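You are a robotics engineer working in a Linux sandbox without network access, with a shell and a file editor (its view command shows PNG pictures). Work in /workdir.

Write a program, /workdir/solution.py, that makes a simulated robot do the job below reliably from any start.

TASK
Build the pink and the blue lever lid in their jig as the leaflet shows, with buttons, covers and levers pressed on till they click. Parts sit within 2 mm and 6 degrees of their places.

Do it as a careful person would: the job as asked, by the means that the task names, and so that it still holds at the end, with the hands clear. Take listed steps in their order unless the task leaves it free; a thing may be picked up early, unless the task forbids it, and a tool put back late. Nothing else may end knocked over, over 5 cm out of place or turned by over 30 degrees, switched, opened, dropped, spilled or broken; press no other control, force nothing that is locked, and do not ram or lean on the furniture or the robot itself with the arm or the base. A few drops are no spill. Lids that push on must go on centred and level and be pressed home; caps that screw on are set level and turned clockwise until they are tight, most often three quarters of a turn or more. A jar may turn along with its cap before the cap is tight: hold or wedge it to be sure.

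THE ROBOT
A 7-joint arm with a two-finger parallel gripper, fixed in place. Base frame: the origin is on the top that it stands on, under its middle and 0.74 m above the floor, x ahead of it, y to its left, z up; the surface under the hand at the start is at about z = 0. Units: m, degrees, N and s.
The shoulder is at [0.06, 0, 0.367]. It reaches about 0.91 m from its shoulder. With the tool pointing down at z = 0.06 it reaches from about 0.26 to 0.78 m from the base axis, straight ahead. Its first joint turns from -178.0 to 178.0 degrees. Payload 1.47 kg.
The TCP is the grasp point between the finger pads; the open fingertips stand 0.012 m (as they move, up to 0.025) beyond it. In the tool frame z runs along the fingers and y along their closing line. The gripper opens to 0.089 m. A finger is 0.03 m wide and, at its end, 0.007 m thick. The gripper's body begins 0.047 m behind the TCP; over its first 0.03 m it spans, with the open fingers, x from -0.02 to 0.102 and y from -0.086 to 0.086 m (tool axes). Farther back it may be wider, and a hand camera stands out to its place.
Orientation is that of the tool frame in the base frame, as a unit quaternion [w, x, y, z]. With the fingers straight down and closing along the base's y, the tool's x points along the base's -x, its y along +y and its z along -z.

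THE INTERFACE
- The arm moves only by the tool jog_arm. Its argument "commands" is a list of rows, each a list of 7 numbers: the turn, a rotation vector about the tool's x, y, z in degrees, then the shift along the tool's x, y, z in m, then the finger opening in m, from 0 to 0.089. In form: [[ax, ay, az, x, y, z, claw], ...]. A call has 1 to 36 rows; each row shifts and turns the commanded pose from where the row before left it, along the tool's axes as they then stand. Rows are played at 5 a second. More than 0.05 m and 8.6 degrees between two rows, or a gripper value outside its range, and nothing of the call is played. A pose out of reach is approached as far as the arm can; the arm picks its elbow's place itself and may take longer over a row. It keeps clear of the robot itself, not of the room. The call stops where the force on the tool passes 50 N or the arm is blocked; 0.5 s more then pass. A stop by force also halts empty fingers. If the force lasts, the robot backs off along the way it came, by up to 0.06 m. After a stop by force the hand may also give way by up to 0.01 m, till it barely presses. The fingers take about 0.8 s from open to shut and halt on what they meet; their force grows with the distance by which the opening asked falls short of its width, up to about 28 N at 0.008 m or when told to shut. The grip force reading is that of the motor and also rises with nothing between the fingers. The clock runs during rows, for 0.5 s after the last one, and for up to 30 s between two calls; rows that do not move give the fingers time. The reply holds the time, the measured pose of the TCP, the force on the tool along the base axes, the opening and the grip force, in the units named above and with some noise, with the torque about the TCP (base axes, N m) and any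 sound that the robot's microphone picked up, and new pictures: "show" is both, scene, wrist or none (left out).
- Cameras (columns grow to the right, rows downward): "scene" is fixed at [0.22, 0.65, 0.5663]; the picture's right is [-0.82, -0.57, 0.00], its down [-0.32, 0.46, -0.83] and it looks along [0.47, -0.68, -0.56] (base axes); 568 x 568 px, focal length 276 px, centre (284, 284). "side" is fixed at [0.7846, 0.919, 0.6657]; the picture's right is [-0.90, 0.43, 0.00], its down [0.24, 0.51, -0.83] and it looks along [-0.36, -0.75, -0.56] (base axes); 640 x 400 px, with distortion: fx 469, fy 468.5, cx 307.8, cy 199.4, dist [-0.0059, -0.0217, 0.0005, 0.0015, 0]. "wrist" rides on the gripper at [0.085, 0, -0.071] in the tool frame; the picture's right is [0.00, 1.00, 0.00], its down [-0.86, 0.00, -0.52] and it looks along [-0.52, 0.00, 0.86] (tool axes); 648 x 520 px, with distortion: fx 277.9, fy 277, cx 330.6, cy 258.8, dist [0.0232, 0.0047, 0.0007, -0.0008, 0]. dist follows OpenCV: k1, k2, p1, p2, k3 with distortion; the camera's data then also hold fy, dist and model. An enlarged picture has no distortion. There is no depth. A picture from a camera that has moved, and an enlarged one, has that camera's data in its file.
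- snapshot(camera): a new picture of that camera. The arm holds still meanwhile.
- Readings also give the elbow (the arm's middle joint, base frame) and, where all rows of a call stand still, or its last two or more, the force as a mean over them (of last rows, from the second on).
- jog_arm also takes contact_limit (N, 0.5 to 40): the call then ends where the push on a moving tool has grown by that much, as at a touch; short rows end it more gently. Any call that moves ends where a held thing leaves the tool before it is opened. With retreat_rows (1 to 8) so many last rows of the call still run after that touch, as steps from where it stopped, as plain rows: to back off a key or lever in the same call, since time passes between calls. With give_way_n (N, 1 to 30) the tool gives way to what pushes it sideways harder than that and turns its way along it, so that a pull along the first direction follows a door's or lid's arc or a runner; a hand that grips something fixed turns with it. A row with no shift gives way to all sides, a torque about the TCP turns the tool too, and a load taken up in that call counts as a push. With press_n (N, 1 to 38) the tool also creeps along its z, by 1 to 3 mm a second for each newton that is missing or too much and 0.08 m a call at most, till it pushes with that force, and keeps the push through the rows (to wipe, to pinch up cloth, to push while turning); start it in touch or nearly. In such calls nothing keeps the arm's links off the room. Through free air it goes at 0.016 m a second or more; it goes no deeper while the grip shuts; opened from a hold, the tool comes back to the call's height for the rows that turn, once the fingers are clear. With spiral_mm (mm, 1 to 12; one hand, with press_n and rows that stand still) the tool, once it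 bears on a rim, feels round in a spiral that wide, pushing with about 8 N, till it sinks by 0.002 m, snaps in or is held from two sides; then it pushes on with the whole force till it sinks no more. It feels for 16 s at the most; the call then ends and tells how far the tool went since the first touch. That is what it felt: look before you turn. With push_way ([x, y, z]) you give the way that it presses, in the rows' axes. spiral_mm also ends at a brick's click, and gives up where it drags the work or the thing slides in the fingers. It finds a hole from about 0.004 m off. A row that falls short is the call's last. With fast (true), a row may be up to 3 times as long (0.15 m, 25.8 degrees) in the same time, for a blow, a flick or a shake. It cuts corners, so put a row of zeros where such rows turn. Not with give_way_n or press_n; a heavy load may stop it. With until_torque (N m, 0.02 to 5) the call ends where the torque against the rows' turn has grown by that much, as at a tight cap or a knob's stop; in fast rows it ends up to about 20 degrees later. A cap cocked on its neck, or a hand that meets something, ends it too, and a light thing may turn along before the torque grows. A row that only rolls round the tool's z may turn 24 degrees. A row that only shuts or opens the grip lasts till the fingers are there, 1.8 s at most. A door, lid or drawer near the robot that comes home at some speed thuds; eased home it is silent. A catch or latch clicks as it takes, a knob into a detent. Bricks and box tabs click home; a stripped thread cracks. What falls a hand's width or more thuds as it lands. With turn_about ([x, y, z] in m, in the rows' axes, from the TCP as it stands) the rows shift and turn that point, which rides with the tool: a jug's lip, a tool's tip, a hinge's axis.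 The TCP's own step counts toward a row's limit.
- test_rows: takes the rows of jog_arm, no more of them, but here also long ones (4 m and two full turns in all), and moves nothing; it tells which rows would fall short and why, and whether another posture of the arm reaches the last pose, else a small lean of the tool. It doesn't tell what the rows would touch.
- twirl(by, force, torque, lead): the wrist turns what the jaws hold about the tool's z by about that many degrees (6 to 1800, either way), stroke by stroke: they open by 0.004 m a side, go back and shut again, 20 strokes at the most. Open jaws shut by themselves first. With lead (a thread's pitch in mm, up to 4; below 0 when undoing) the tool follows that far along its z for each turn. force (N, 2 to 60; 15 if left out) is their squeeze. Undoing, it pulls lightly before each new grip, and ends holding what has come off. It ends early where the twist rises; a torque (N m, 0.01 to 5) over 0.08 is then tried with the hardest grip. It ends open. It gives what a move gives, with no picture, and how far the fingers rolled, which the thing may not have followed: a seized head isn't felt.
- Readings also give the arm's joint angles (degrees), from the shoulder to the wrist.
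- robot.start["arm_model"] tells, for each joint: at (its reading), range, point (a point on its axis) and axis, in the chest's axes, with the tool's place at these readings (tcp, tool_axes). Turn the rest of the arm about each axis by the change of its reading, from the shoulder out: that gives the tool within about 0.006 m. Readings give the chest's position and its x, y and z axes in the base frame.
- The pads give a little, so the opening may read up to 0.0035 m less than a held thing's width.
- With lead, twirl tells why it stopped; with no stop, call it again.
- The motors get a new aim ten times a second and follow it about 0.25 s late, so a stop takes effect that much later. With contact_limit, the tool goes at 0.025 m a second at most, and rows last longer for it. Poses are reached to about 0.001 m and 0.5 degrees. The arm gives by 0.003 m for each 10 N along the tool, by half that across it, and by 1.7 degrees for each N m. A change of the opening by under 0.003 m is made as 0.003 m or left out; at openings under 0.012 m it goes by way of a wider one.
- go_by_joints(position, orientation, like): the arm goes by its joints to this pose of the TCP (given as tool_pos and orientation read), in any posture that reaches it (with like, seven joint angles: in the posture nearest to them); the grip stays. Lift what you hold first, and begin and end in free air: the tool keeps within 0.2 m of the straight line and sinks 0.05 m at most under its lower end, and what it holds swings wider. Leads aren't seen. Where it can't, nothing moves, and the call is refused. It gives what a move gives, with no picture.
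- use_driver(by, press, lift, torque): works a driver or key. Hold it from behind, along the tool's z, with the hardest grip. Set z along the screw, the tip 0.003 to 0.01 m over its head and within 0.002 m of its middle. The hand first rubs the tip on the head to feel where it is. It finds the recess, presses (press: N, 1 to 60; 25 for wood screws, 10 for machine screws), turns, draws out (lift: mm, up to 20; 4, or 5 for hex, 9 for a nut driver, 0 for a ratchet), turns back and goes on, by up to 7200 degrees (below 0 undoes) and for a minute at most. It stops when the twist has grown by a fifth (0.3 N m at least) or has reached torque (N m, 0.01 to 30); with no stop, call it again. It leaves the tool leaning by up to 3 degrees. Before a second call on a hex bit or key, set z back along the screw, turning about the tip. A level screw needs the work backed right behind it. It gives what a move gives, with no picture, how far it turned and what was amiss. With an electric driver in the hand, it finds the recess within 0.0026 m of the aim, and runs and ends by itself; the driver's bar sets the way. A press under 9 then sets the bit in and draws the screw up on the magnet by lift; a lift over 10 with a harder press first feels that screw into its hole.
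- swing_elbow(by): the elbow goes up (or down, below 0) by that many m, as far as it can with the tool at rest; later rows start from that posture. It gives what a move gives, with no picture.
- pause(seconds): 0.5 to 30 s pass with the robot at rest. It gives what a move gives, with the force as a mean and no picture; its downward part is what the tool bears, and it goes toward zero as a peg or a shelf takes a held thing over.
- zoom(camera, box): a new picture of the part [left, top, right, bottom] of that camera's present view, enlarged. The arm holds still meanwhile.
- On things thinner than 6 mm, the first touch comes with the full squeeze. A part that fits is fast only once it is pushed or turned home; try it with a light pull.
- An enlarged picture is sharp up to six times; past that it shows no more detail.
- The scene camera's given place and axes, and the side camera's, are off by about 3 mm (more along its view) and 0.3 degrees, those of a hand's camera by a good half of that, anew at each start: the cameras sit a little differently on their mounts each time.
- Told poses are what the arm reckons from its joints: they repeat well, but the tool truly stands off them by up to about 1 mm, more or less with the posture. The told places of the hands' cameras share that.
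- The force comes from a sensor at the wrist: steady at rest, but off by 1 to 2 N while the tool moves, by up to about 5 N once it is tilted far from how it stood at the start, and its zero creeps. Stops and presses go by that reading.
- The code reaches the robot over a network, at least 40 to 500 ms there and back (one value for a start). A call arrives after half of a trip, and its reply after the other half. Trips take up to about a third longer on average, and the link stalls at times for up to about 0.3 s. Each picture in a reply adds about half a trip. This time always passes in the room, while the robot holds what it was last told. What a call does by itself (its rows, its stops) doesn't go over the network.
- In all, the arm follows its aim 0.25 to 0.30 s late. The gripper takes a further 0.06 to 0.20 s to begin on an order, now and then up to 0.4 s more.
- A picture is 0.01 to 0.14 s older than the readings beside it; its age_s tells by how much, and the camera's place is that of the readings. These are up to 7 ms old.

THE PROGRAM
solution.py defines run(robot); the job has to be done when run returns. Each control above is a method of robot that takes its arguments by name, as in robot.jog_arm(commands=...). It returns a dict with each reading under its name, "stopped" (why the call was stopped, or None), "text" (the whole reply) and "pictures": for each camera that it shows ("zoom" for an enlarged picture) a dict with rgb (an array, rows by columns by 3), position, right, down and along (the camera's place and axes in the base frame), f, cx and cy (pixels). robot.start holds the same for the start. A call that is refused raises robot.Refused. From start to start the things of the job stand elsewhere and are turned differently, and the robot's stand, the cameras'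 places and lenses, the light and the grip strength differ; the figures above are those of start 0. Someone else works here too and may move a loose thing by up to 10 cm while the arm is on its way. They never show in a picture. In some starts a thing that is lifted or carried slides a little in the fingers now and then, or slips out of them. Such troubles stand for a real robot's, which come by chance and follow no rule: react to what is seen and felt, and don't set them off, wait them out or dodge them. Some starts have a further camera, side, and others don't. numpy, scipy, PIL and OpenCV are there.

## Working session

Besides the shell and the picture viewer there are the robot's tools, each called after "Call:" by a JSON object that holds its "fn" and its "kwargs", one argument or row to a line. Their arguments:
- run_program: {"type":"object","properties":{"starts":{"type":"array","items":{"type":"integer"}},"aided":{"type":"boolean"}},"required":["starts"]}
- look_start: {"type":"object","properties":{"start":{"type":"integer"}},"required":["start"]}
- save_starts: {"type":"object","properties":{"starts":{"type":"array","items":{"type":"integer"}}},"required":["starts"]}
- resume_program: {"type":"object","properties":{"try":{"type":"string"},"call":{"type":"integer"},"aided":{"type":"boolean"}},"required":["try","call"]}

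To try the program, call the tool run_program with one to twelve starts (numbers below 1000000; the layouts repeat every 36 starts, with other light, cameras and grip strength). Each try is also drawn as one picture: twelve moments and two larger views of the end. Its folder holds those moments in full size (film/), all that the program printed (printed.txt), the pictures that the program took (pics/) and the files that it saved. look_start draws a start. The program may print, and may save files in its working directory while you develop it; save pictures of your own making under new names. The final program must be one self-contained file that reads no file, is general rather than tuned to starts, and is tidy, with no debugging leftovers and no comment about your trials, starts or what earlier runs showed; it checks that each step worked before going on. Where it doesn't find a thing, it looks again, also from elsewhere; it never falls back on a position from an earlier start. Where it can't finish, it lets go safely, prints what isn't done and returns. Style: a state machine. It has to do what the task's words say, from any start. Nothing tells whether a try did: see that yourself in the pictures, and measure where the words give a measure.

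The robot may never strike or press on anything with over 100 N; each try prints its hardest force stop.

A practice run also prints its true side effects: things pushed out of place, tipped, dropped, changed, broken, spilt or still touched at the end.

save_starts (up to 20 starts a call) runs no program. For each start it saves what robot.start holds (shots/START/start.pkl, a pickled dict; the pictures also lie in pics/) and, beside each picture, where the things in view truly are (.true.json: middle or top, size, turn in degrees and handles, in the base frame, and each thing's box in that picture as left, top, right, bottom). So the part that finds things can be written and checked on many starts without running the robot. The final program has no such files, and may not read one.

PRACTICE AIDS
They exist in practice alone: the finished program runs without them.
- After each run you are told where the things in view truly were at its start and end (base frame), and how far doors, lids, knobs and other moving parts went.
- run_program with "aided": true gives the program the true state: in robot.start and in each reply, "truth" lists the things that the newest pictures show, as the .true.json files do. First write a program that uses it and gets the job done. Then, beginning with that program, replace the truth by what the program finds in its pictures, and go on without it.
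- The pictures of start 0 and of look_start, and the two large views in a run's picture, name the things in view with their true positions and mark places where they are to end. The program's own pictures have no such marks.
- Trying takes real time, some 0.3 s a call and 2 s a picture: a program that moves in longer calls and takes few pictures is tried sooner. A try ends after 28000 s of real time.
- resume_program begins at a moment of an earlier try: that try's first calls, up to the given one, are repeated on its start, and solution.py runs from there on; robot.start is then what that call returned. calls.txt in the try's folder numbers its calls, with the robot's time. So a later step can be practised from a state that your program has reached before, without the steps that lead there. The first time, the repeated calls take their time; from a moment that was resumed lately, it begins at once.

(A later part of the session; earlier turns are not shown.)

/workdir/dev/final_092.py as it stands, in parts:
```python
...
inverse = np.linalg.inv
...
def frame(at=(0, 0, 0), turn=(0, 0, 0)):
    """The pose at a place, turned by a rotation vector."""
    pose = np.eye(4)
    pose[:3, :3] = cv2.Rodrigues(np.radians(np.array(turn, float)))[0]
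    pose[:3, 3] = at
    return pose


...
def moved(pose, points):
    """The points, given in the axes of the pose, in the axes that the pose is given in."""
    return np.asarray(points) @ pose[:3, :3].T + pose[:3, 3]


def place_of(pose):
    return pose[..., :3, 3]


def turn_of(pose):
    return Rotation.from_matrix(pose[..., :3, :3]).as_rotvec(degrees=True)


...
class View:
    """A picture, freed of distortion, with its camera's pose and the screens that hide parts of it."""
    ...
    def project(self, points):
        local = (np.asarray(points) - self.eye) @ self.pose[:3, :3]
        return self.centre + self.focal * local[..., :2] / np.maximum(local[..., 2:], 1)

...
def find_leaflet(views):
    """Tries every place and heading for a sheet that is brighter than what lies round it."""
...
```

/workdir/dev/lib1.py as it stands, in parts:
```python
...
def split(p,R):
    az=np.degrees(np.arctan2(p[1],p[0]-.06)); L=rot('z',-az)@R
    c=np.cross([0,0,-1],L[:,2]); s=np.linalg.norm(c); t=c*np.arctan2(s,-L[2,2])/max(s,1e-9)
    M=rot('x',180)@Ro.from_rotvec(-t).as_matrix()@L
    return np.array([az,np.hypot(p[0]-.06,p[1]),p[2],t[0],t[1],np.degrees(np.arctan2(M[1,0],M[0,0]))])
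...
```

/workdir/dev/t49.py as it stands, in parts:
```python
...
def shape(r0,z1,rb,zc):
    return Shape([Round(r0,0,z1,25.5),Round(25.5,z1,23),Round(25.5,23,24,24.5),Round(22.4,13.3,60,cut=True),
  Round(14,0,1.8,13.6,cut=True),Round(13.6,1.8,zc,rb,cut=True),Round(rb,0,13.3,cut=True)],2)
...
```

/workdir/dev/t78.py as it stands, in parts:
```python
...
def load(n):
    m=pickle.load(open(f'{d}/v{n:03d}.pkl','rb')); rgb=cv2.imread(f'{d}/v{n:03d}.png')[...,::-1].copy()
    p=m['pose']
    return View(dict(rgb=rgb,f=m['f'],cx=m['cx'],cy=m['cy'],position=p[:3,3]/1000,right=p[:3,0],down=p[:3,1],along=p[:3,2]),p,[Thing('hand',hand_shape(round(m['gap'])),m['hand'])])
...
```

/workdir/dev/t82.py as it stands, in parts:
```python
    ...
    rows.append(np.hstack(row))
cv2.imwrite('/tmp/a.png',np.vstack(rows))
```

```bash
cd /workdir; cat > dev/benches.py <<'EOF'
import sys, json, glob, os, re, pickle, numpy as np, cv2, importlib.util
spec=importlib.util.spec_from_file_location('s','/workdir/dev/final_092.py'); s=importlib.util.module_from_spec(spec); spec.loader.exec_module(s)
def pic(path):
    d=json.load(open(path+'.json')); d['rgb']=cv2.imread(path+'.png')[...,::-1].copy(); return d
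runs={}
for r in sorted(glob.glob('/workdir/runs/*_start*')):
    n=int(r.split('start')[1])
    if os.path.exists(r+'/pics/000_scene.png'): runs[n]=r
out={}
for lay in range(36):
    ns=[n for n in runs if n%36==lay]
    ns.sort(key=lambda n:(not os.path.exists(runs[n]+'/pics/000_side.png'),-n))
    r=runs[ns[0]]
    pics=[pic(r+'/pics/000_'+c) for c in ('scene','side','wrist') if os.path.exists(r+f'/pics/000_{c}.png')]
    views=[s.View(p) for p in pics]
    f=s.find_leaflet(views)
    out[lay]=(r,f.pose,f.support)
    print(lay,ns[0],s.place_of(f.pose).round(),s.turn_of(f.pose).round(1),round(f.support,2),len(pics),'base in leaflet',s.place_of(s.inverse(f.pose)).round(),flush=True)
pickle.dump(out,open('/tmp/leaf.pkl','wb'))
EOF
python3 dev/benches.py
```

```text
0 180 [594. -16.   0.] [ 0.   0.  44.8] 0.76 3 base in leaflet [-410.  430.    0.]
1 181 [577. 395.   0.] [ 0.   0.  90.1] 0.53 3 base in leaflet [-393.  578.    0.]
2 182 [ 591. -223.    0.] [ 0.   0.  45.1] 0.54 3 base in leaflet [-259.  576.    0.]
3 183 [ 675. -140.    0.] [ 0.  0. 44.] 0.63 3 base in leaflet [-389.  569.    0.]
4 184 [ 310. -528.    0.] [ 0.   0.  -0.1] 0.56 3 base in leaflet [-311.  528.    0.]
5 185 [ 525. -156.    0.] [ 0.   0.  45.1] 0.56 3 base in leaflet [-260.  482.    0.]
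6 186 [ 603. -109.    0.] [ 0.   0.  44.2] 0.64 3 base in leaflet [-356.  498.    0.]
7 187 [ 520. -230.    0.] [ 0.   0.  45.5] 0.52 3 base in leaflet [-200.  532.    0.]
8 188 [566. 231.   0.] [ 0.   0.  90.3] 0.52 3 base in leaflet [-228.  567.    0.]
9 189 [ 604. -215.    0.] [ 0.   0.  44.6] 0.5 3 base in leaflet [-279.  578.    0.]
10 190 [558.  23.   0.] [ 0.   0.  45.5] 0.54 3 base in leaflet [-407.  382.    0.]
11 191 [ 561. -119.    0.] [ 0.  0. 45.] 0.61 3 base in leaflet [-313.  481.    0.]
12 192 [ 517. -145.    0.] [ 0.   0.  43.3] 0.56 3 base in leaflet [-277.  460.    0.]
13 193 [564.  53.   0.] [ 0.   0.  46.8] 0.46 3 base in leaflet [-425.  375.    0.]
14 194 [572. 158.   0.] [ 0.   0.  90.1] 0.48 3 base in leaflet [-157.  572.    0.]
15 195 [ 594. -148.    0.] [ 0.   0.  45.1] 0.58 3 base in leaflet [-315.  525.    0.]
16 196 [563. -53.   0.] [ 0.   0.  45.3] 0.54 3 base in leaflet [-358.  437.    0.]
17 161 [ 594. -223.    0.] [ 0.  0. 45.] 0.68 3 base in leaflet [-262.  578.    0.]
18 162 [ 680. -120.    0.] [ 0.   0.  46.3] 0.68 3 base in leaflet [-383.  575.    0.]
19 163 [ 593. -156.    0.] [ 0.   0.  44.9] 0.48 3 base in leaflet [-310.  529.    0.]
20 164 [ 519. -139.    0.] [ 0.   0.  46.8] 0.58 3 base in leaflet [-254.  473.    0.]
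21 165 [ 524. -227.    0.] [ 0.   0.  45.4] 0.61 3 base in leaflet [-206.  532.    0.]
22 166 [664. -86.   0.] [ 0.   0.  44.8] 0.63 3 base in leaflet [-410.  529.    0.]
23 167 [ 491. -170.    0.] [ 0.  0. 44.] 0.69 3 base in leaflet [-235.  464.    0.]
24 168 [ 555. -116.    0.] [ 0.   0.  45.2] 0.62 3 base in leaflet [-309.  475.    0.]
25 169 [ 606. -220.    0.] [ 0.   0.  44.9] 0.65 3 base in leaflet [-274.  584.    0.]
26 170 [ 628. -118.    0.] [ 0.   0.  44.9] 0.64 3 base in leaflet [-361.  527.    0.]
27 171 [ 579. -237.    0.] [ 0.   0.  90.1] 0.62 3 base in leaflet [238. 578.   0.]
28 172 [ 604. -126.    0.] [ 0.   0.  44.6] 0.51 3 base in leaflet [-341.  514.    0.]
29 173 [ 594. -156.    0.] [ 0.   0.  45.2] 0.54 3 base in leaflet [-308.  531.    0.]
30 174 [ 590. -157.    0.] [ 0.   0.  44.7] 0.63 3 base in leaflet [-309.  527.    0.]
31 175 [634. -51.   0.] [ 0.   0.  44.8] 0.51 3 base in leaflet [-414.  483.    0.]
32 176 [598.  -4.   0.] [ 0.   0.  47.3] 0.52 3 base in leaflet [-403.  442.    0.]
33 177 [ 354. -588.    0.] [0.  0.  0.1] 0.42 3 base in leaflet [-354.  588.    0.]
34 178 [ 628. -192.    0.] [ 0.   0.  44.5] 0.53 3 base in leaflet [-314.  577.    0.]
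35 179 [582. 362.   0.] [ 0.   0.  90.1] 0.4 3 base in leaflet [-361.  583.    0.]
```

```bash
cd /workdir; cat > dev/benches2.py <<'EOF'
import sys, json, glob, os, re, pickle, numpy as np, cv2, importlib.util
spec=importlib.util.spec_from_file_location('s','/workdir/dev/final_092.py'); s=importlib.util.module_from_spec(spec); spec.loader.exec_module(s)
def pic(path):
    d=json.load(open(path+'.json')); d['rgb']=cv2.imread(path+'.png')[...,::-1].copy(); return d
out=pickle.load(open('/tmp/leaf.pkl','rb'))
xs=np.arange(1100,-1100,-5.); ys=np.arange(-300,900,5.)
G=np.stack([*np.meshgrid(xs,ys),np.zeros((len(ys),len(xs)))],-1)
tiles=[]
for lay in range(int(sys.argv[1]),int(sys.argv[2])):
    r,L,_=out[lay]
    L=s.frame(s.place_of(L),s.Z*45*round(s.turn_of(L)[2]/45))
    row=[]
    for c in ('scene','side'):
        v=s.View(pic(r+f'/pics/000_{c}'))
        px=v.project(s.moved(L,G.reshape(-1,3))).reshape(*G.shape[:2],2).astype(np.float32)
        im=cv2.remap(v.rgb[...,::-1],px,None,cv2.INTER_LINEAR)
        im=np.uint8(255*(im/255.)**0.7)
        def P(x,y): return (int((1100-x)/5),int((y+300)/5))
        cv2.rectangle(im,P(620,-85),P(-620,660),(0,255,255),1)
        cv2.circle(im,P(*s.place_of(s.inverse(L))[:2]),3,(0,0,255),-1)
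        cv2.putText(im,f'{lay} {c}',(4,14),0,0.5,(0,0,255),1)
        row.append(im)
    tiles.append(np.hstack(row))
while len(tiles)%2: tiles.append(tiles[0]*0)
cv2.imwrite('/tmp/a.png',np.vstack([np.hstack(tiles[i:i+2]) for i in range(0,len(tiles),2)]))
EOF
python3 dev/benches2.py 0 12
```

```text
(no output)
```

View /tmp/a.png

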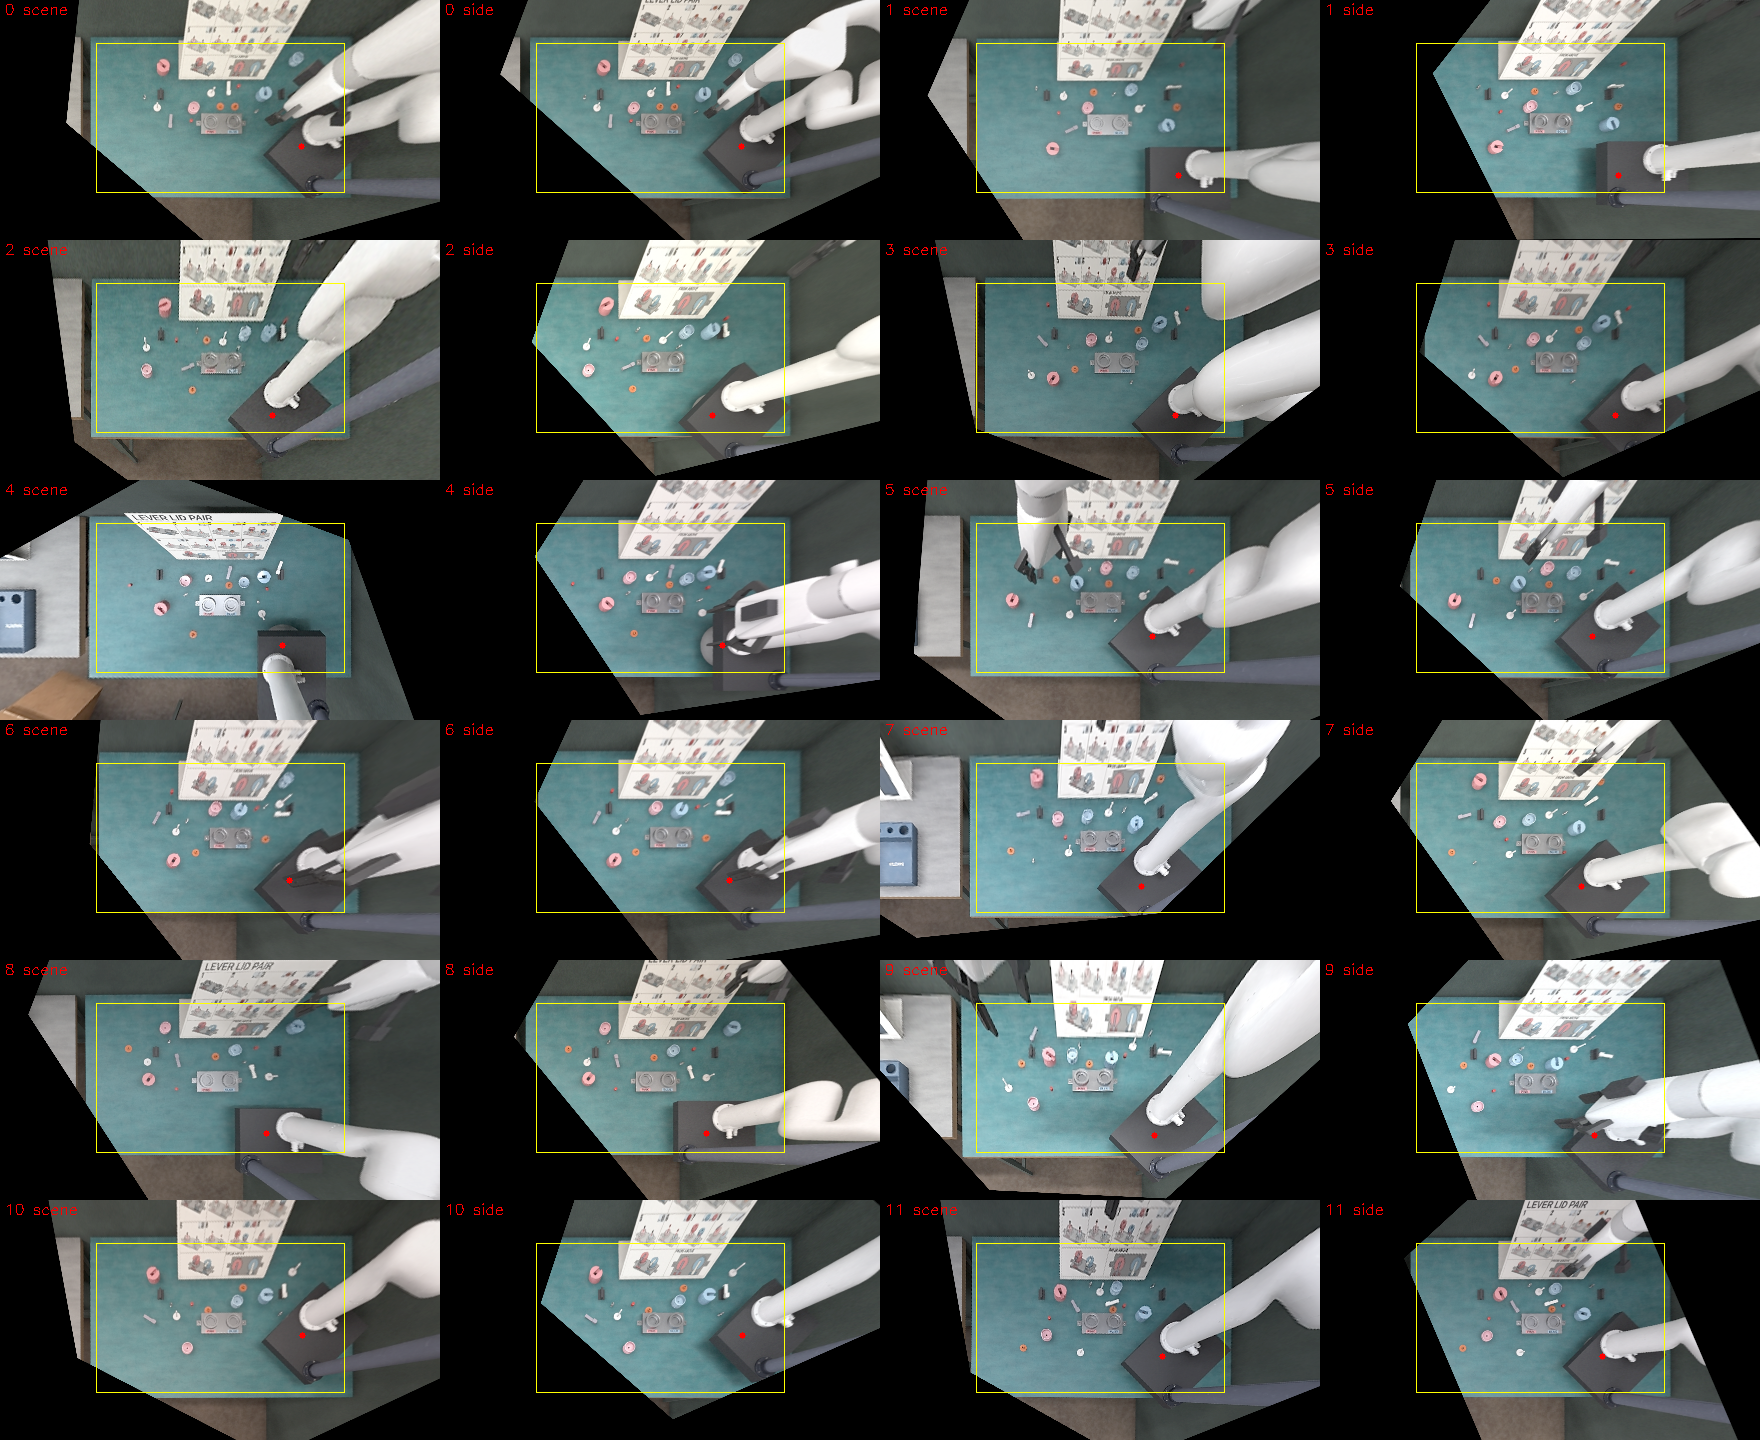

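```bash
cd /workdir; python3 dev/benches2.py 12 24; cp /tmp/a.png /tmp/b.png; python3 dev/benches2.py 24 36; python3 -c "
import cv2,numpy as np
a=cv2.imread('/tmp/b.png');b=cv2.imread('/tmp/a.png')
def sc(im):
    # scene columns only
    return np.hstack([im[:,0:440],im[:,880:1320]])
cv2.imwrite('/tmp/a.png',np.hstack([sc(a),sc(b)]))"
```

```text
(no output)
```

View /tmp/a.png

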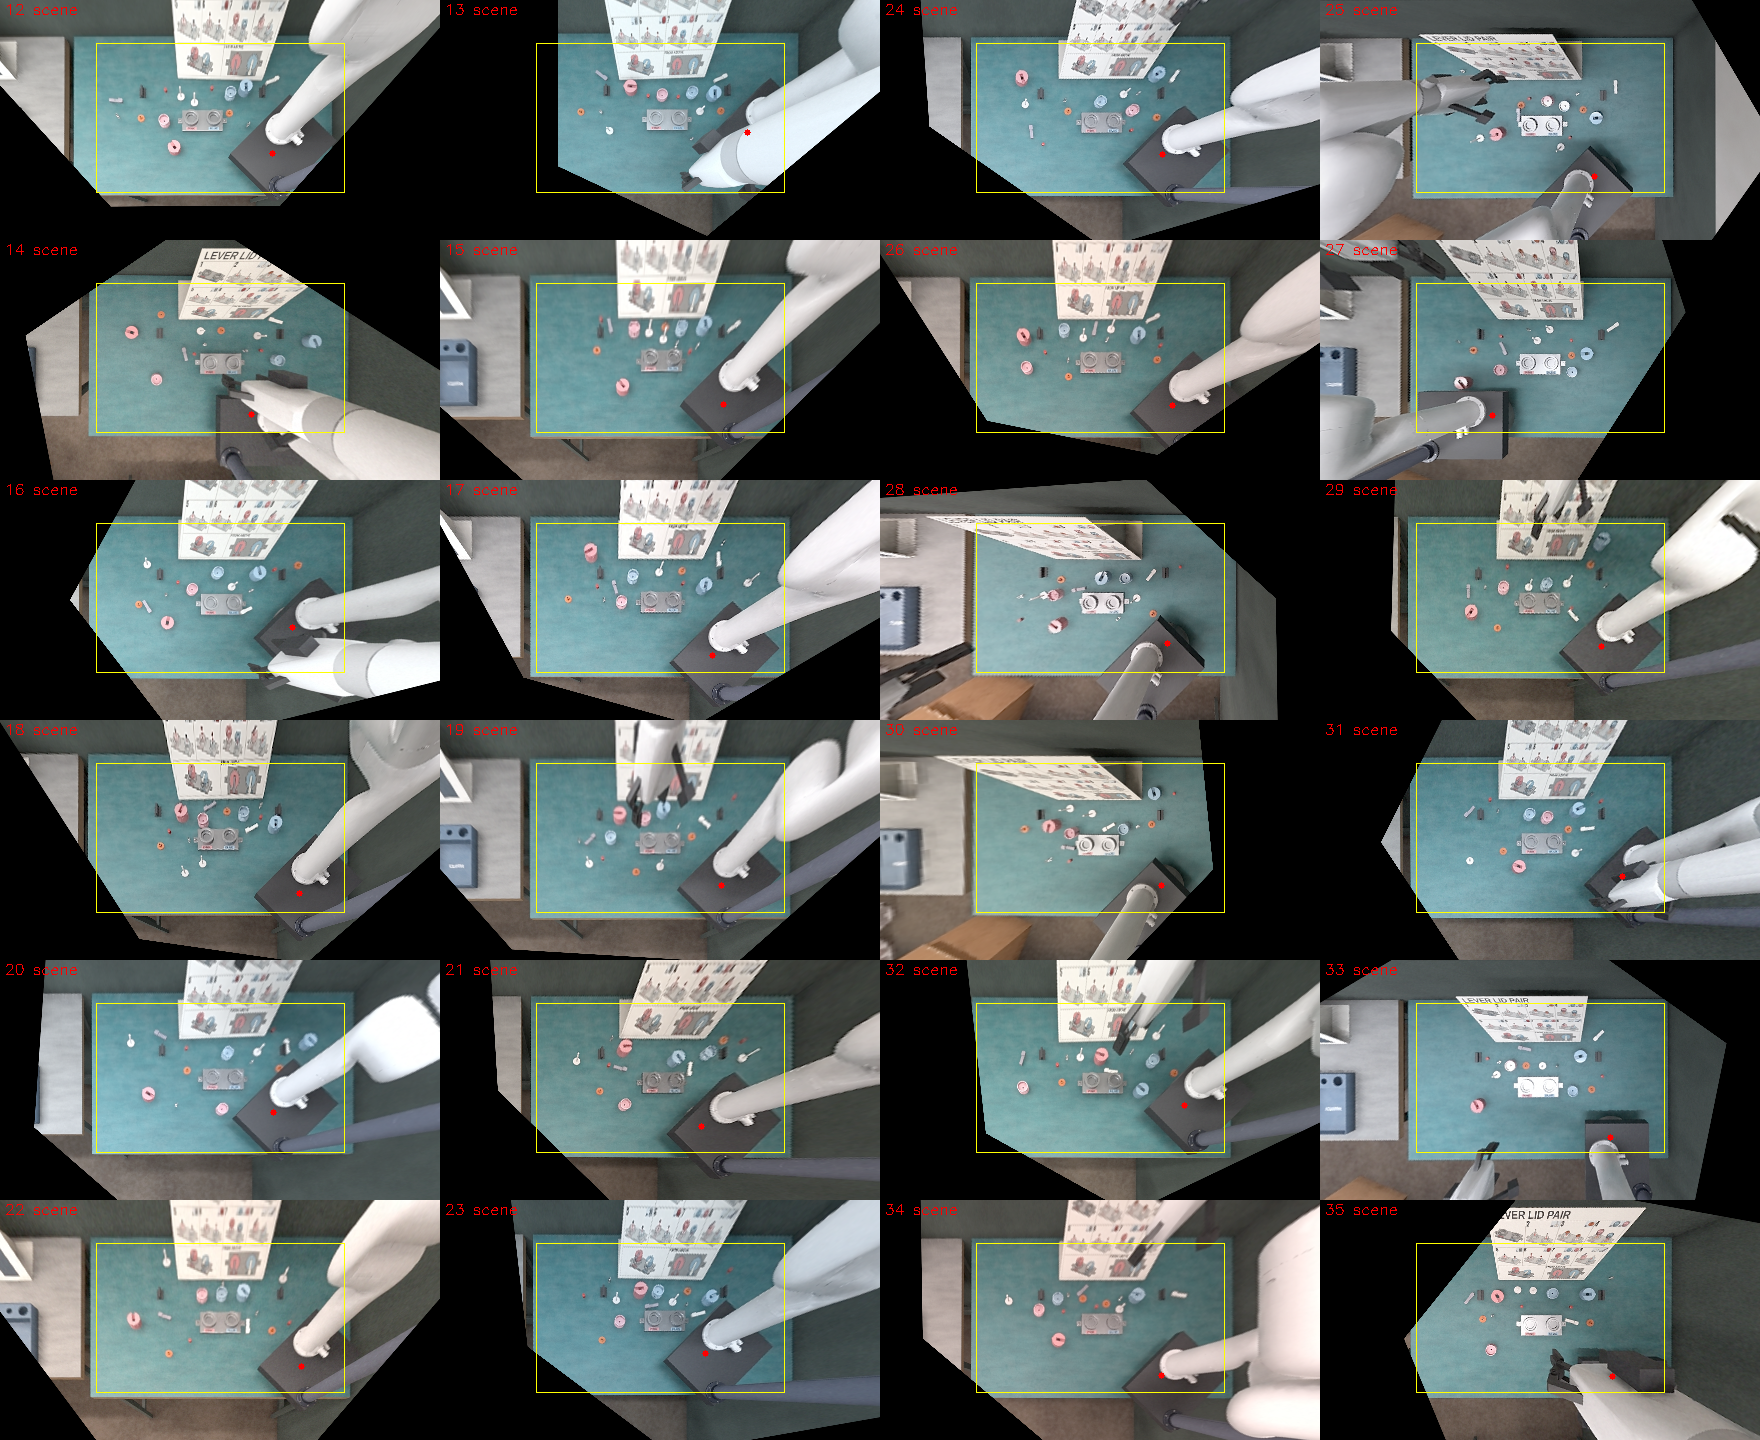

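```bash
cd /workdir/dev; cat src/h_holding.py; sed -n 183,252p src/i_job.py
```

```text
# ----------------------------------------------------------------- holding

# Where the pads take a part, its width there, how far the fingertips reach below that point, and the closing lines,
# all in the part's axes. A part is built in with its first grip; the others are for moving it or turning it over.
# A grip is of no use for turning a part over that is more askew in the hand than the limit. Pads and part give by
# so much at most.
Grip = namedtuple("Grip", "centre width reach lines cost limit give", defaults=[180, 3.8])
ALL_ROUND = range(0, 360, 10)
RADII = compass(ALL_ROUND)
DIAGONALS = unit(np.vstack([RADII + Z, RADII - Z]))
GRIPS = {"valve": [Grip(34 * Z, 7, 10, RADII, 0), Grip(41 * Z, 7, 5, RADII, 8),
                   Grip(1.6 * Z, 35, 3, RADII, 12, give=7)],
         "seal": [Grip(7.5 * Z, 14, 3, RADII, 0, 135), Grip(1.5 * Z, 34, 8, RADII, 8, 135, 22)],
         "stopper": [Grip(18 * Z, 51, 6, RADII, 0)],
         "spring": [Grip(10 * Z, 12.5, 4, RADII, 0), Grip(8 * Z, 16.5, 3, (Z, -Z), 10),
                    Grip(8 * Z, 19, 3, DIAGONALS, 14)],
         "button": [Grip(5.5 * Z, 14, 3, RADII, 0), Grip(5.5 * Z, 11, 3, (Z, -Z), 8),
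                    Grip(5.5 * Z, 17.2, 3, DIAGONALS, 14)],
         "cover": [Grip(15 * Z, 60, 5, RADII[abs(RADII[:, 1]) > 0.7], 0)],
         "lever": [Grip(4.6 * Z - 27 * X, 17.8, 2.2, (Y, -Y), 0, 100), Grip(2 * Z + 8.3 * X, 3.2, 0.5, (Z, -Z), 0),
                   Grip(2 * Z + 8.3 * X, 14, 2, (Y, -Y), 9, 100), Grip(2 * Z, 65.8, 5, (X, -X), 14)]}
HOVER = 60
# The rounds in which holds are sought: the usual ones, those between them, those near an edge of the pads, and
# those with the camera just over the bench. Each has a turn of the closing lines, the hand's leans and the part's
# inset on the pads.
LEANS = np.array([0, 14, -14, 28, -28, 40, 50, 56])
ROUNDS = [*((skew, np.minimum(LEANS + skew * np.sign(LEANS), 57), None) for skew in (0, 5, -2.5, 2.5)),
          *((skew, (4, -4), inset) for inset in (8, 22, 3.5, 26.5) for skew in (0, 5)),
          (0, (20, -20), 26.5), (0, (-35, -38), None)]
# These parts tumble when they drop. Held near an edge of the pads, a lying one can be stood up without a drop.
TUMBLERS = ("button", "spring")
EDGEWISE = (5, -5), 24

# The hand's pose on the part, the part's pose in the hand, and the opening with which the fingers come down.
Hold = namedtuple("Hold", "pose held grip opening cost")
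# The hand's lean and roll as it sets a part down, and the tilt at which the part will lie, if that can be told.
Turnover = namedtuple("Turnover", "lean roll tilt cost")


def hand_turn(heading, lean, roll=0):
    """The hand pointing down with its closing line along the heading; a lean above zero lifts the camera."""
    return turned(Z, heading + 90) @ turned(X, 180 + roll) @ turned(Y, lean)


def hand_at(point, heading, lean, gap, reach, inset=None):
    """The pose in which the pads meet at the point, their lowest corner by the reach below and the inset beside it."""
    sine, cosine = np.sin(np.radians(abs(lean))), np.cos(np.radians(lean))
    inset = inset or (min(15, reach / 2 / sine) if lean else 15)
    pad = (np.sign(lean) * (inset - 15), 0, fingertip(gap) - (reach - inset * sine) / cosine)
    return frame(point) @ hand_turn(heading, lean) @ frame(np.negative(pad))


def askew(held):
    """By how much a part's axis is off that of the hand."""
    return 180 - tilt_of(held)


@lru_cache(None)
def hand_leans(gap):
    """The leans in which a part can be set down; for each the way up in the hand's axes and its lowest height."""
    leans, balls = np.arange(-50, 56), hand_balls(gap)
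    ups = np.array([hand_turn(0, lean)[2, :3] for lean in leans])
    return leans, ups, (balls[:, :3] @ ups.T - balls[:, 3:]).min(0) - 1


def turnover(part, held, gap):
    """How to set a part that rolls down so that it drops and rocks little, and comes to lie as upright as may be."""
    leans, ups, lowest = hand_leans(round(gap))
    drops = ((moved(held, part.shape.corners) @ ups.T).min(0) - lowest).clip(0)
    tilts, lies = np.degrees(np.arccos((ups @ held[:3, 2]).clip(-1, 1))), np.array(KINDS[part.name].lies)[:, 1]
    ends = lies[abs(tilts[:, None] - lies).argmin(1)]
    costs = drops + np.minimum((tilts - ends) ** 2 / 64, 25) + ends ** 2 / 400 + abs(leans) / 1000
    if part.name in TUMBLERS:
        costs += 2 * (drops - 3).clip(0) * (ends == 0)
    if part.name == "seal":  # stood on its rim, it tips toward its hub
        costs += 3 * (tilts - 76).clip(0)
    return Turnover(leans[costs.argmin()], 0, ends[costs.argmin()], costs.min())


def flat_turnover(held):
    """The same for a flat part. If it is held by its faces, it is stood on its edge and tipped toward its back."""
    if abs(held[1, 2]) > 0.7:
        return Turnover(np.degrees(np.arctan(held[2, 0] / held[0, 0])), -40 * np.sign(held[1, 2]), None, 0)
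    upright = np.degrees(np.arctan2(held[0, 2], -held[2, 2]))
    lean = np.clip(upright, -50 if upright < -85 else -33, 55)
    return Turnover(lean, 0, 0 if abs(lean - upright) < 20 else None, 0)


class Planner:
    """Chooses how to take parts and how to put them down."""

    def __init__(self, pilot):
        self.pilot, self.room = pilot, pilot.room

    def wrist_effort(self, pose):
        """The cost of turning the hand from where it is to this pose, and of coming near the end of its spin."""
        spin, aim = spin_of(pose), self.pilot.arm.aim
        return abs(spin - spin_of(aim)) / 90 + abs(pose[2, 0] - aim[2, 0]) + max(0, abs(spin) - 120) / 40

    def rough_holds(self, part, shunned, skew, leans, inset):
        """The ways to take the part, heeding nothing else in the room."""
        lies, floor = [part.pose], part.corners[:, 2].min() if part.perched else 0
        if part.name == "spring" and tilt_of(part.pose) > 45:  # either of its ends may become its top
            lies.append(end_for_end(SPRING, part.pose))
        for grip, lie in product(GRIPS[part.name], lies):
            centre = moved(lie, grip.centre)
            for axis in grip.lines @ (lie @ turned(Z, skew * (len(grip.lines) > 2)))[:3, :3].T:
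                if abs(axis[2]) > (0.13 if KINDS[part.name].is_round else 0.55):
                    continue
                levelled = frame(centre, swing(axis, unit(axis * (1, 1, 0)))) @ frame(-centre) @ lie
                for lean, (spare, rise) in product(leans, ((14, 0), (7, 0), (7, 2))):
                    slant = (inset or 0) * np.sin(np.radians(abs(lean)))  # of the fingertips, over the inset
                    reach = min(grip.reach + slant, centre[2] - floor - 2)
                    pose = hand_at(centre + Z * rise, heading_of(axis), lean, grip.width, reach, inset)
                    if slant > max(reach - rise, 0) or stretch(pose) > 722:
                        continue
                    held = inverse(pose) @ levelled
                    cost = (0.1 * abs(lean) + 0.2 * askew(held) + (14 - spare) / 3 + rise + self.wrist_effort(pose)
                            + grip.cost + 25 * (askew(held) > grip.limit) + max(0, 222 - stretch(backed(pose, HOVER)))
                            + 14 * sum(agree(pose, bad, 25, 25) for bad in shunned))
                    if KINDS[part.name].rolls and tilt_of(part.pose) > 45:
                        cost += turnover(part, held, grip.width).cost
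                    yield Hold(pose, held, grip, grip.width + spare, cost)

    def clearance(self, hold, part, but):
        """The least clearance of the hand on its way down to the part."""
        pads = moved(inverse(hold.held), hand_balls(round(hold.opening))[:, :3])
        fingers = moved(inverse(hold.held), hand_balls(round(hold.grip.width) + 3)[:, :3])
        if min(part.shape.distance(pads).min(), part.shape.distance(fingers).min()) < 0.3:
            return -1
        but = [part, self.room.table, *but]
        least = self.pilot.hand_clearance(hold.pose, hold.grip.width, but)
        for back in (0, 20, 40, HOVER):
            if least > 0:
                least = min(least, self.pilot.hand_clearance(backed(hold.pose, back), hold.opening, but))
        return least

    def holds(self, part, shunned=(), but=()):
        """The free holds within the arm's reach, the best first. A tight fit adds to a hold's cost."""
        for skew, leans, inset in ROUNDS:
            rough, waiting = list(self.rough_holds(part, shunned, skew, leans, inset)), []
            if inset is None and part.name in TUMBLERS and abs(tilt_of(part.pose) - 90) < 15:
                rough += self.rough_holds(part, shunned, skew, *EDGEWISE)
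            rough.sort(key=lambda hold: -hold.cost)
            while rough or waiting:
                if waiting and not (rough and rough[-1].cost < waiting[-1].cost):
                    hold = waiting.pop()
                    if self.pilot.reaches(hold.pose, backed(hold.pose, HOVER)):
                        yield hold
                else:
                    hold = rough.pop()
                    clearance = self.clearance(hold, part, but)
                    if clearance > 0:
                        waiting.append(hold._replace(cost=hold.cost + max(0, 6 - clearance)))
                        waiting.sort(key=lambda hold: -hold.cost)

    def placing(self, name, held, seat):
        """The seat, turned about its axis for a round part, to which the hand can bring the part, or None."""
        gap = GRIPS[name][0].width + 7
        seats = [seat @ turned(Z, spin) for spin in (ALL_ROUND if KINDS[name].is_round else [0])]
        for seat in sorted(seats, key=lambda seat: self.wrist_effort(seat @ inverse(held))):
            poses = [raised(seat @ inverse(held), by) for by in (1, 25, 55)]
            if (all(is_roomy(pose) and self.pilot.hand_clearance(pose, gap) > 0 for pose in poses)
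                    and self.pilot.reaches(*poses)):
                return seat
        return None

    def plan(self, part, seat, shunned, keen):
        """A hold, and whether it lets the part go straight to its seat; else it has to be set down and taken anew.

        When keen, an awkward hold that leads to the seat is preferred to setting the part down.
        """
        best, tried = None, []
        for hold in self.holds(part, shunned):
            best = best or hold
            if seat is None or hold.cost > best.cost + (16 if keen else 7):
                break
            if hold.grip is GRIPS[part.name][0] and askew(hold.held) < (36 if keen else 20):
                key = hold.held[:3, 2] if KINDS[part.name].is_round else hold.held[:3, :3]
                if not any(np.allclose(key, old, atol=0.02) for old in tried):
                    tried.append(key)
                    if self.placing(part.name, hold.held, seat) is not None:
                        return hold, True
        return best, False

    def pressing(self, part, point):
        """The pose for the shut fingers to press this point of the part; under load they slide outward a little."""
        spot = moved(part.pose, point) - 2 * compass(heading_of(part.middle - PIVOT))
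        headings = ALL_ROUND if KINDS[part.name].is_round else heading_of(part.pose[:3, 0]) + np.array([0, 180])
        for lean in (0, 8, 16, 24):
            poses = [hand_at(spot, heading, sign * lean, 0, 0) for heading in headings for sign in (1, -1)]
            for pose in sorted(poses, key=self.wrist_effort):
                if is_roomy(pose) and self.pilot.reaches(pose, raised(pose, 35)):
                    return pose
        raise NoWay("the hand cannot get at it to press it")

    def blocker(self, part):
        """A loose part without which this one could be taken, or None."""
        near = [thing for thing in self.room.loose if thing is not part and thing.name in GRIPS
                and norm(thing.middle - part.middle) < 150]
        near.sort(key=lambda thing: norm(thing.middle - part.middle))
        return next((thing for thing in near if next(self.holds(part, but=[thing]), None)), None)

    def resting(self, load, gap, spots, seat):
        """The pose in which to set the load down: if it may be, one from where it goes to its seat or turns upright."""
        way = turnover(load, load.pose, gap) if KINDS[load.name].rolls else flat_turnover(load.pose)
        note('  way', way)  #dbg
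        poses = []
        for pose in islice(self.restings(load, gap, spots, way), 24):
            if seat is None or way.tilt is None:
                return pose
            put = replace(load, pose=pose @ load.pose)
            lie, axis = (Y * way.tilt, put.pose[:3, 2]) if way.tilt else (KINDS[put.name].lies[0], put.pose[:3, 0])
            put.pose = lying(put.shape, lie, heading_of(axis), put.middle)
            hold, direct = self.plan(put, seat, (), True)
            if direct or way.tilt and hold and turnover(put, hold.held, hold.grip.width).tilt < way.tilt:
                return pose
            poses.append(pose)
        if not poses:
            raise Trouble("there is no room to set it down")
        return poses[0]

    def restings(self, load, gap, spots, way):
        """Poses that set the load on a free spot in this way."""
        spots, balls = spots[abs(norm(spots - PIVOT, axis=1) - 450) < 150], hand_balls(round(gap))
        aim, but, used = self.pilot.arm.aim, [self.room.table], []
        for spot in sorted(spots, key=lambda spot: norm(spot - place_of(aim))):
            ball = np.array([[*(spot + 10 * Z), load.shape.radius + 40]])
            if any(norm(spot - old) <= 70 for old in used) or self.room.clearance(ball, but) <= 0:
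                continue
            used.append(spot)
            for spin in sorted((-90, 90, -45, 45), key=lambda spin: (-abs(spin), abs(spin - spin_of(aim)))):
                turn = hand_turn(heading_of(spot - PIVOT) + spin - 90, way.lean, way.roll)
                hand_low = (moved(turn, balls[:, :3])[:, 2] - balls[:, 3]).min() - 1
                low = min(moved(turn, load.corners)[:, 2].min(), hand_low)
                pose = frame((spot - moved(turn, load.middle)) * (1, 1, 0) - Z * low) @ turn
                ends = pose, backed(pose, HOVER)
                if all(self.pilot.hand_clearance(end, gap + 12, but) > 8 for end in ends) and self.pilot.reaches(*ends):
                    yield pose
    def survey(self):
        self.scout.search()
        self.last_place = self.jig.middle
        return self.choose

    # Taking a part

    def choose(self):
        """Picks the part for this step, or else what is in its way or what it may be leaning on."""
        if self.troubles >= 2 and self.plan(self.neighbour()):
            return self.approach
        if not (self.candidates() or self.glimpsed()):
            self.scout.search(self.candidates, self.last_place)
        parts = self.candidates()
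        if not parts:
            self.part = self.glimpsed()
            if self.part:
                return self.inspect
            self.troubles += 1
            raise Trouble("it is nowhere to be seen")
        if any(self.plan(part) for part in parts):
            return self.approach
        self.part = next((part for part in parts if not part.examined), None)
        if self.part:
            return self.inspect
        if any(self.plan(self.planner.blocker(part)) for part in parts):
            return self.approach
        self.last_place, self.shunned = parts[0].middle, []
        self.room.loose.remove(parts[0])
        raise Trouble("the hand cannot get at it")

    def plan(self, part):
        """Chooses a hold on the part, and tells whether there is one."""
        if part is None:
            return False
        self.part = part
        self.is_needed = part in self.candidates()
        if self.is_needed:
            self.last_place = part.middle
        goal = self.goal() if self.is_needed else None
        self.hold, self.direct = self.planner.plan(part, goal, self.shunned, self.set_downs > 0)
        if self.hold:  #dbg
            note('plan', self.part.name, show(self.part.pose), polar(self.hold.pose), 'open', self.hold.opening, 'cost %.1f' % self.hold.cost, self.direct)  #dbg
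        return self.hold is not None

    def inspect(self):
        """Takes a closer look at a part that was badly seen or seems to be out of the hand's reach."""
        self.last_place = self.part.middle
        self.scout.visit(self.part)
        if self.scout.examine(self.part) is None:
            raise Trouble("it is not where it seemed to be")
        return self.choose

    def approach(self):
        """Hovers over the part and looks at it, and again if what it sees calls for another hold."""
        for _ in range(4):
            hover = backed(self.hold.pose, HOVER)
            if not (self.pilot.try_travel(hover, self.hold.opening) and agree(self.arm.pose, hover, 5, 5)):
                raise Trouble("there is no free way to it")
            part = self.scout.examine(self.part)
            if part is None:
                raise Trouble("it is no longer where it was")
            if not self.plan(part):
                return self.choose
            if agree(self.arm.aim, backed(self.hold.pose, HOVER), 14, 16):
                break
        return self.grasp

    def grasp(self):
        arm, hold, part = self.arm, self.hold, self.part
```

```bash
cd /workdir; cat runs/092_start186/printed.txt; sed -n 170,260p dev/src/e_finding.py; cat dev/smoke.py | head -60
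```

```text
seal of the blue lid: the fingers did not close on it
seal of the blue lid: it is no longer where it was
button of the blue lid: a move ended early (stopped in row 2: the held thing left the tool; the commanded pose is now the measured one)
button of the blue lid: the hand cannot get at it
button of the blue lid: the hand cannot get at it
button of the blue lid: the hand cannot get at it
button of the blue lid: the hand cannot get at it
button of the blue lid: the hand cannot get at it
button of the blue lid: the hand cannot get at it
Not done: button of the blue lid, cover of the pink lid, cover of the blue lid, lever of the pink lid, lever of the blue lid
        if thing.name == best.name and abs(tilt_of(thing.pose) - tilt_of(best.pose)) > 45 and merit > top - 0.3:
            best.rivals.append(thing.pose)
    return best


def bench_pixels(view, screens, bench):
    """The pixels that look at the bench top past the screens, and not too flatly."""
    places = view.on_level(np.stack(np.meshgrid(*map(np.arange, view.size)), -1), 0)
    on_bench = BENCH.distance(moved(inverse(bench), places)) < 0
    steep = norm(places - view.eye, axis=-1) < 3 * view.eye[2]
    hidden = cv2.dilate(np.uint8(view.silhouette([*view.screens, *screens], 1.5)), disc(1.5 * view.bench_scale))
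    return on_bench & steep & (hidden == 0)


def sightings(view, kinds, screens, clear):
    """The things of these kinds that lie in the clear pixels, and the places of doubtful spots."""
    scale = view.bench_scale
    left = cv2.morphologyEx(np.uint8((view.covered > 0.5) & clear), cv2.MORPH_CLOSE, disc(scale))
    radii = [kind.shape.radius for kind in kinds]
    things, doubts = [], []
    while True:
        left = cv2.morphologyEx(left, cv2.MORPH_OPEN, disc(1.3 * scale))
        count, labels, stats, _ = cv2.connectedComponentsWithStats(left)
        if count < 2 or stats[1:, 4].max() < (0.8 * min(radii) * scale) ** 2:
            return things, doubts
        spot = labels == 1 + stats[1:, 4].argmax()
        patch = Patch(view, spot, clear, 1.5 * max(radii))
        thing = explain(patch, kinds, [*screens, *things])
        taken = view.silhouette([thing], 1) if thing else spot
        if not (taken & spot).any():
            thing, taken = None, spot
        if thing and view.frames(thing.corners).mean() > 0.9:
            things.append(thing)
        else:
            doubts.append(thing.middle if thing else patch.place)
        clear = clear & ~taken
        left[taken] = 0


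def fit_held(part, view, hand, pivot):
    """Where a held part is: as it was taken, or else slid down between the fingers."""
    axes, turn = turned(Z, heading_of(hand[:3, 1]) - 90), 0.7 * (not KINDS[part.name].is_round)
    sag = 1 if np.ptp(part.shape.corners[:, 1]) > 40 else 0  # only a wide part's size tells its height well
    found = fit(part.shape, part.pose, [view], (0.4, 0.4, sag, 0.5, 2, turn), axes=axes, pivot=pivot)
    for drop in (3, 8, 13, 18):
        if found.support < 0.42:
            lower = raised(part.pose, -drop)
            slid = fit(part.shape, lower, [view], (0.4, 0.4, 2.5, 0.5, 5, turn), axes=axes, pivot=pivot)
            found = slid if slid.support > found.support + 0.07 else found
    return found


def merit_of(found, chance=0.3):
    """How much more of a fit's edges was found than chance would give."""
    return (found.support - chance) * found.seen


def fit_lie(part, views, screens):
    """How a part lies: as it seemed to, like one of its rivals or end for end, whichever explains most edges."""
    poses = [part.pose, *part.rivals]
    poses += [end_for_end(part.shape, pose) for pose in poses if abs(tilt_of(pose) - 90) < 5]
    fits = [fit(part.shape, pose, views, (1.5, 1.5, 0, 0, 0, 8), screens) for pose in poses]
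    note('  lies', *(f'{show(f.pose)} {f.support:.2f} {(f.support - 0.3) * f.seen:.0f};' for f in fits))  #dbg
    return max(fits, key=merit_of).pose


def fit_spring(spring, views, screens, bench):
    """How a spring stands or lies; in one view alone, the two can look much the same."""
    fits = [coil_fits(view, spring.middle, bench_pixels(view, screens, bench)) for view in views]
    note('  coil', *(f'{show(a.pose)} {a.support:.2f} {b.support:.2f};' for a, b in (max(list(zip(*fits))[k], key=lambda p: p[0].support + p[1].support) for k in (slice(12), slice(12, None)))))  #dbg
    return max(zip(*fits), key=lambda pair: pair[0].support + pair[1].support)[0].pose


def fit_lever(lever, views, screens):
    """How a lever lies: on any of its faces, flat on the bench or else propped up on something."""
    heading, ray = heading_of(lever.pose[:3, 0]), views[0].eye - lever.middle
    ranked = []
    for turn, rise in product(KINDS["lever"].lies, (0, 6, 13)):
        height = moved(lying(LEVER, turn, 0, 0 * Z), LEVER.middle)[2] + rise
        pose = raised(lying(LEVER, turn, heading, lever.middle + ray / ray[2] * (height - lever.middle[2])), rise)
        spread = (3, 3, 3, 6, 8, 3) if rise else (3, 3, 0.4, 0.5, 0.5, 3)
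        found = fit(LEVER, pose, views, spread, screens, axes=turned(Z, heading))
        sunk = max(0, -1.5 - moved(found.pose, LEVER.corners)[:, 2].min())
        ranked.append((found.support + 0.04 * (not rise) - 0.05 * sunk, found.pose))
    note('  stereo', *(f'{show(p)} {s:.2f};' for s, p in sorted(ranked, key=lambda pair: -pair[0])[:1]), np.round([100 * s for s, p in ranked]))  #dbg
    return max(ranked, key=lambda pair: pair[0])[1]


def stray_edges(view, jig, known, colour):
    """How clearly each pixel shows a sharp edge, beside this colour, that the known things do not account for."""
    scale = view.scale(jig.middle)
from dv import *
j=state('026_start24',150,'insert')
j.pilot.load=None
for t in j.room.loose: t.rivals=[]
for name,kind in KINDS.items():
    if name=='rest': continue
    for lie in kind.lies:
        t=time.time()
        part=Thing(name,kind.shape,lying(kind.shape,lie,40,np.array([420,250,0.])))
        j.room.loose=[part]
        stage=[s for s in STAGES if s.part==name][0]
        seat=frame(place_of(j.jig.pose@frame(55*X))+Z*stage.seat,Z*(heading_of(j.jig.pose[:3,0])-90))
        hold,direct=j.planner.plan(part,seat,[],False)
        out=''
        if hold:
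            load=replace(part,pose=hold.held); j.room.loose=[]
            pose=j.planner.resting(load,hold.grip.width,j.scout.spots,seat)
            put=replace(load,pose=pose@load.pose)
            out='lean %.0f askew %.0f grip %d -> lean %.0f tilt %.0f drop %.1f'%(np.degrees(np.arcsin(hold.pose[2,0])),askew(hold.held),[g is hold.grip for g in GRIPS[name]].index(True),np.degrees(np.arcsin(pose[2,0])),tilt_of(put.pose),put.corners[:,2].min())
        print(name,lie,direct,out,'%.1f s'%(time.time()-t))
```

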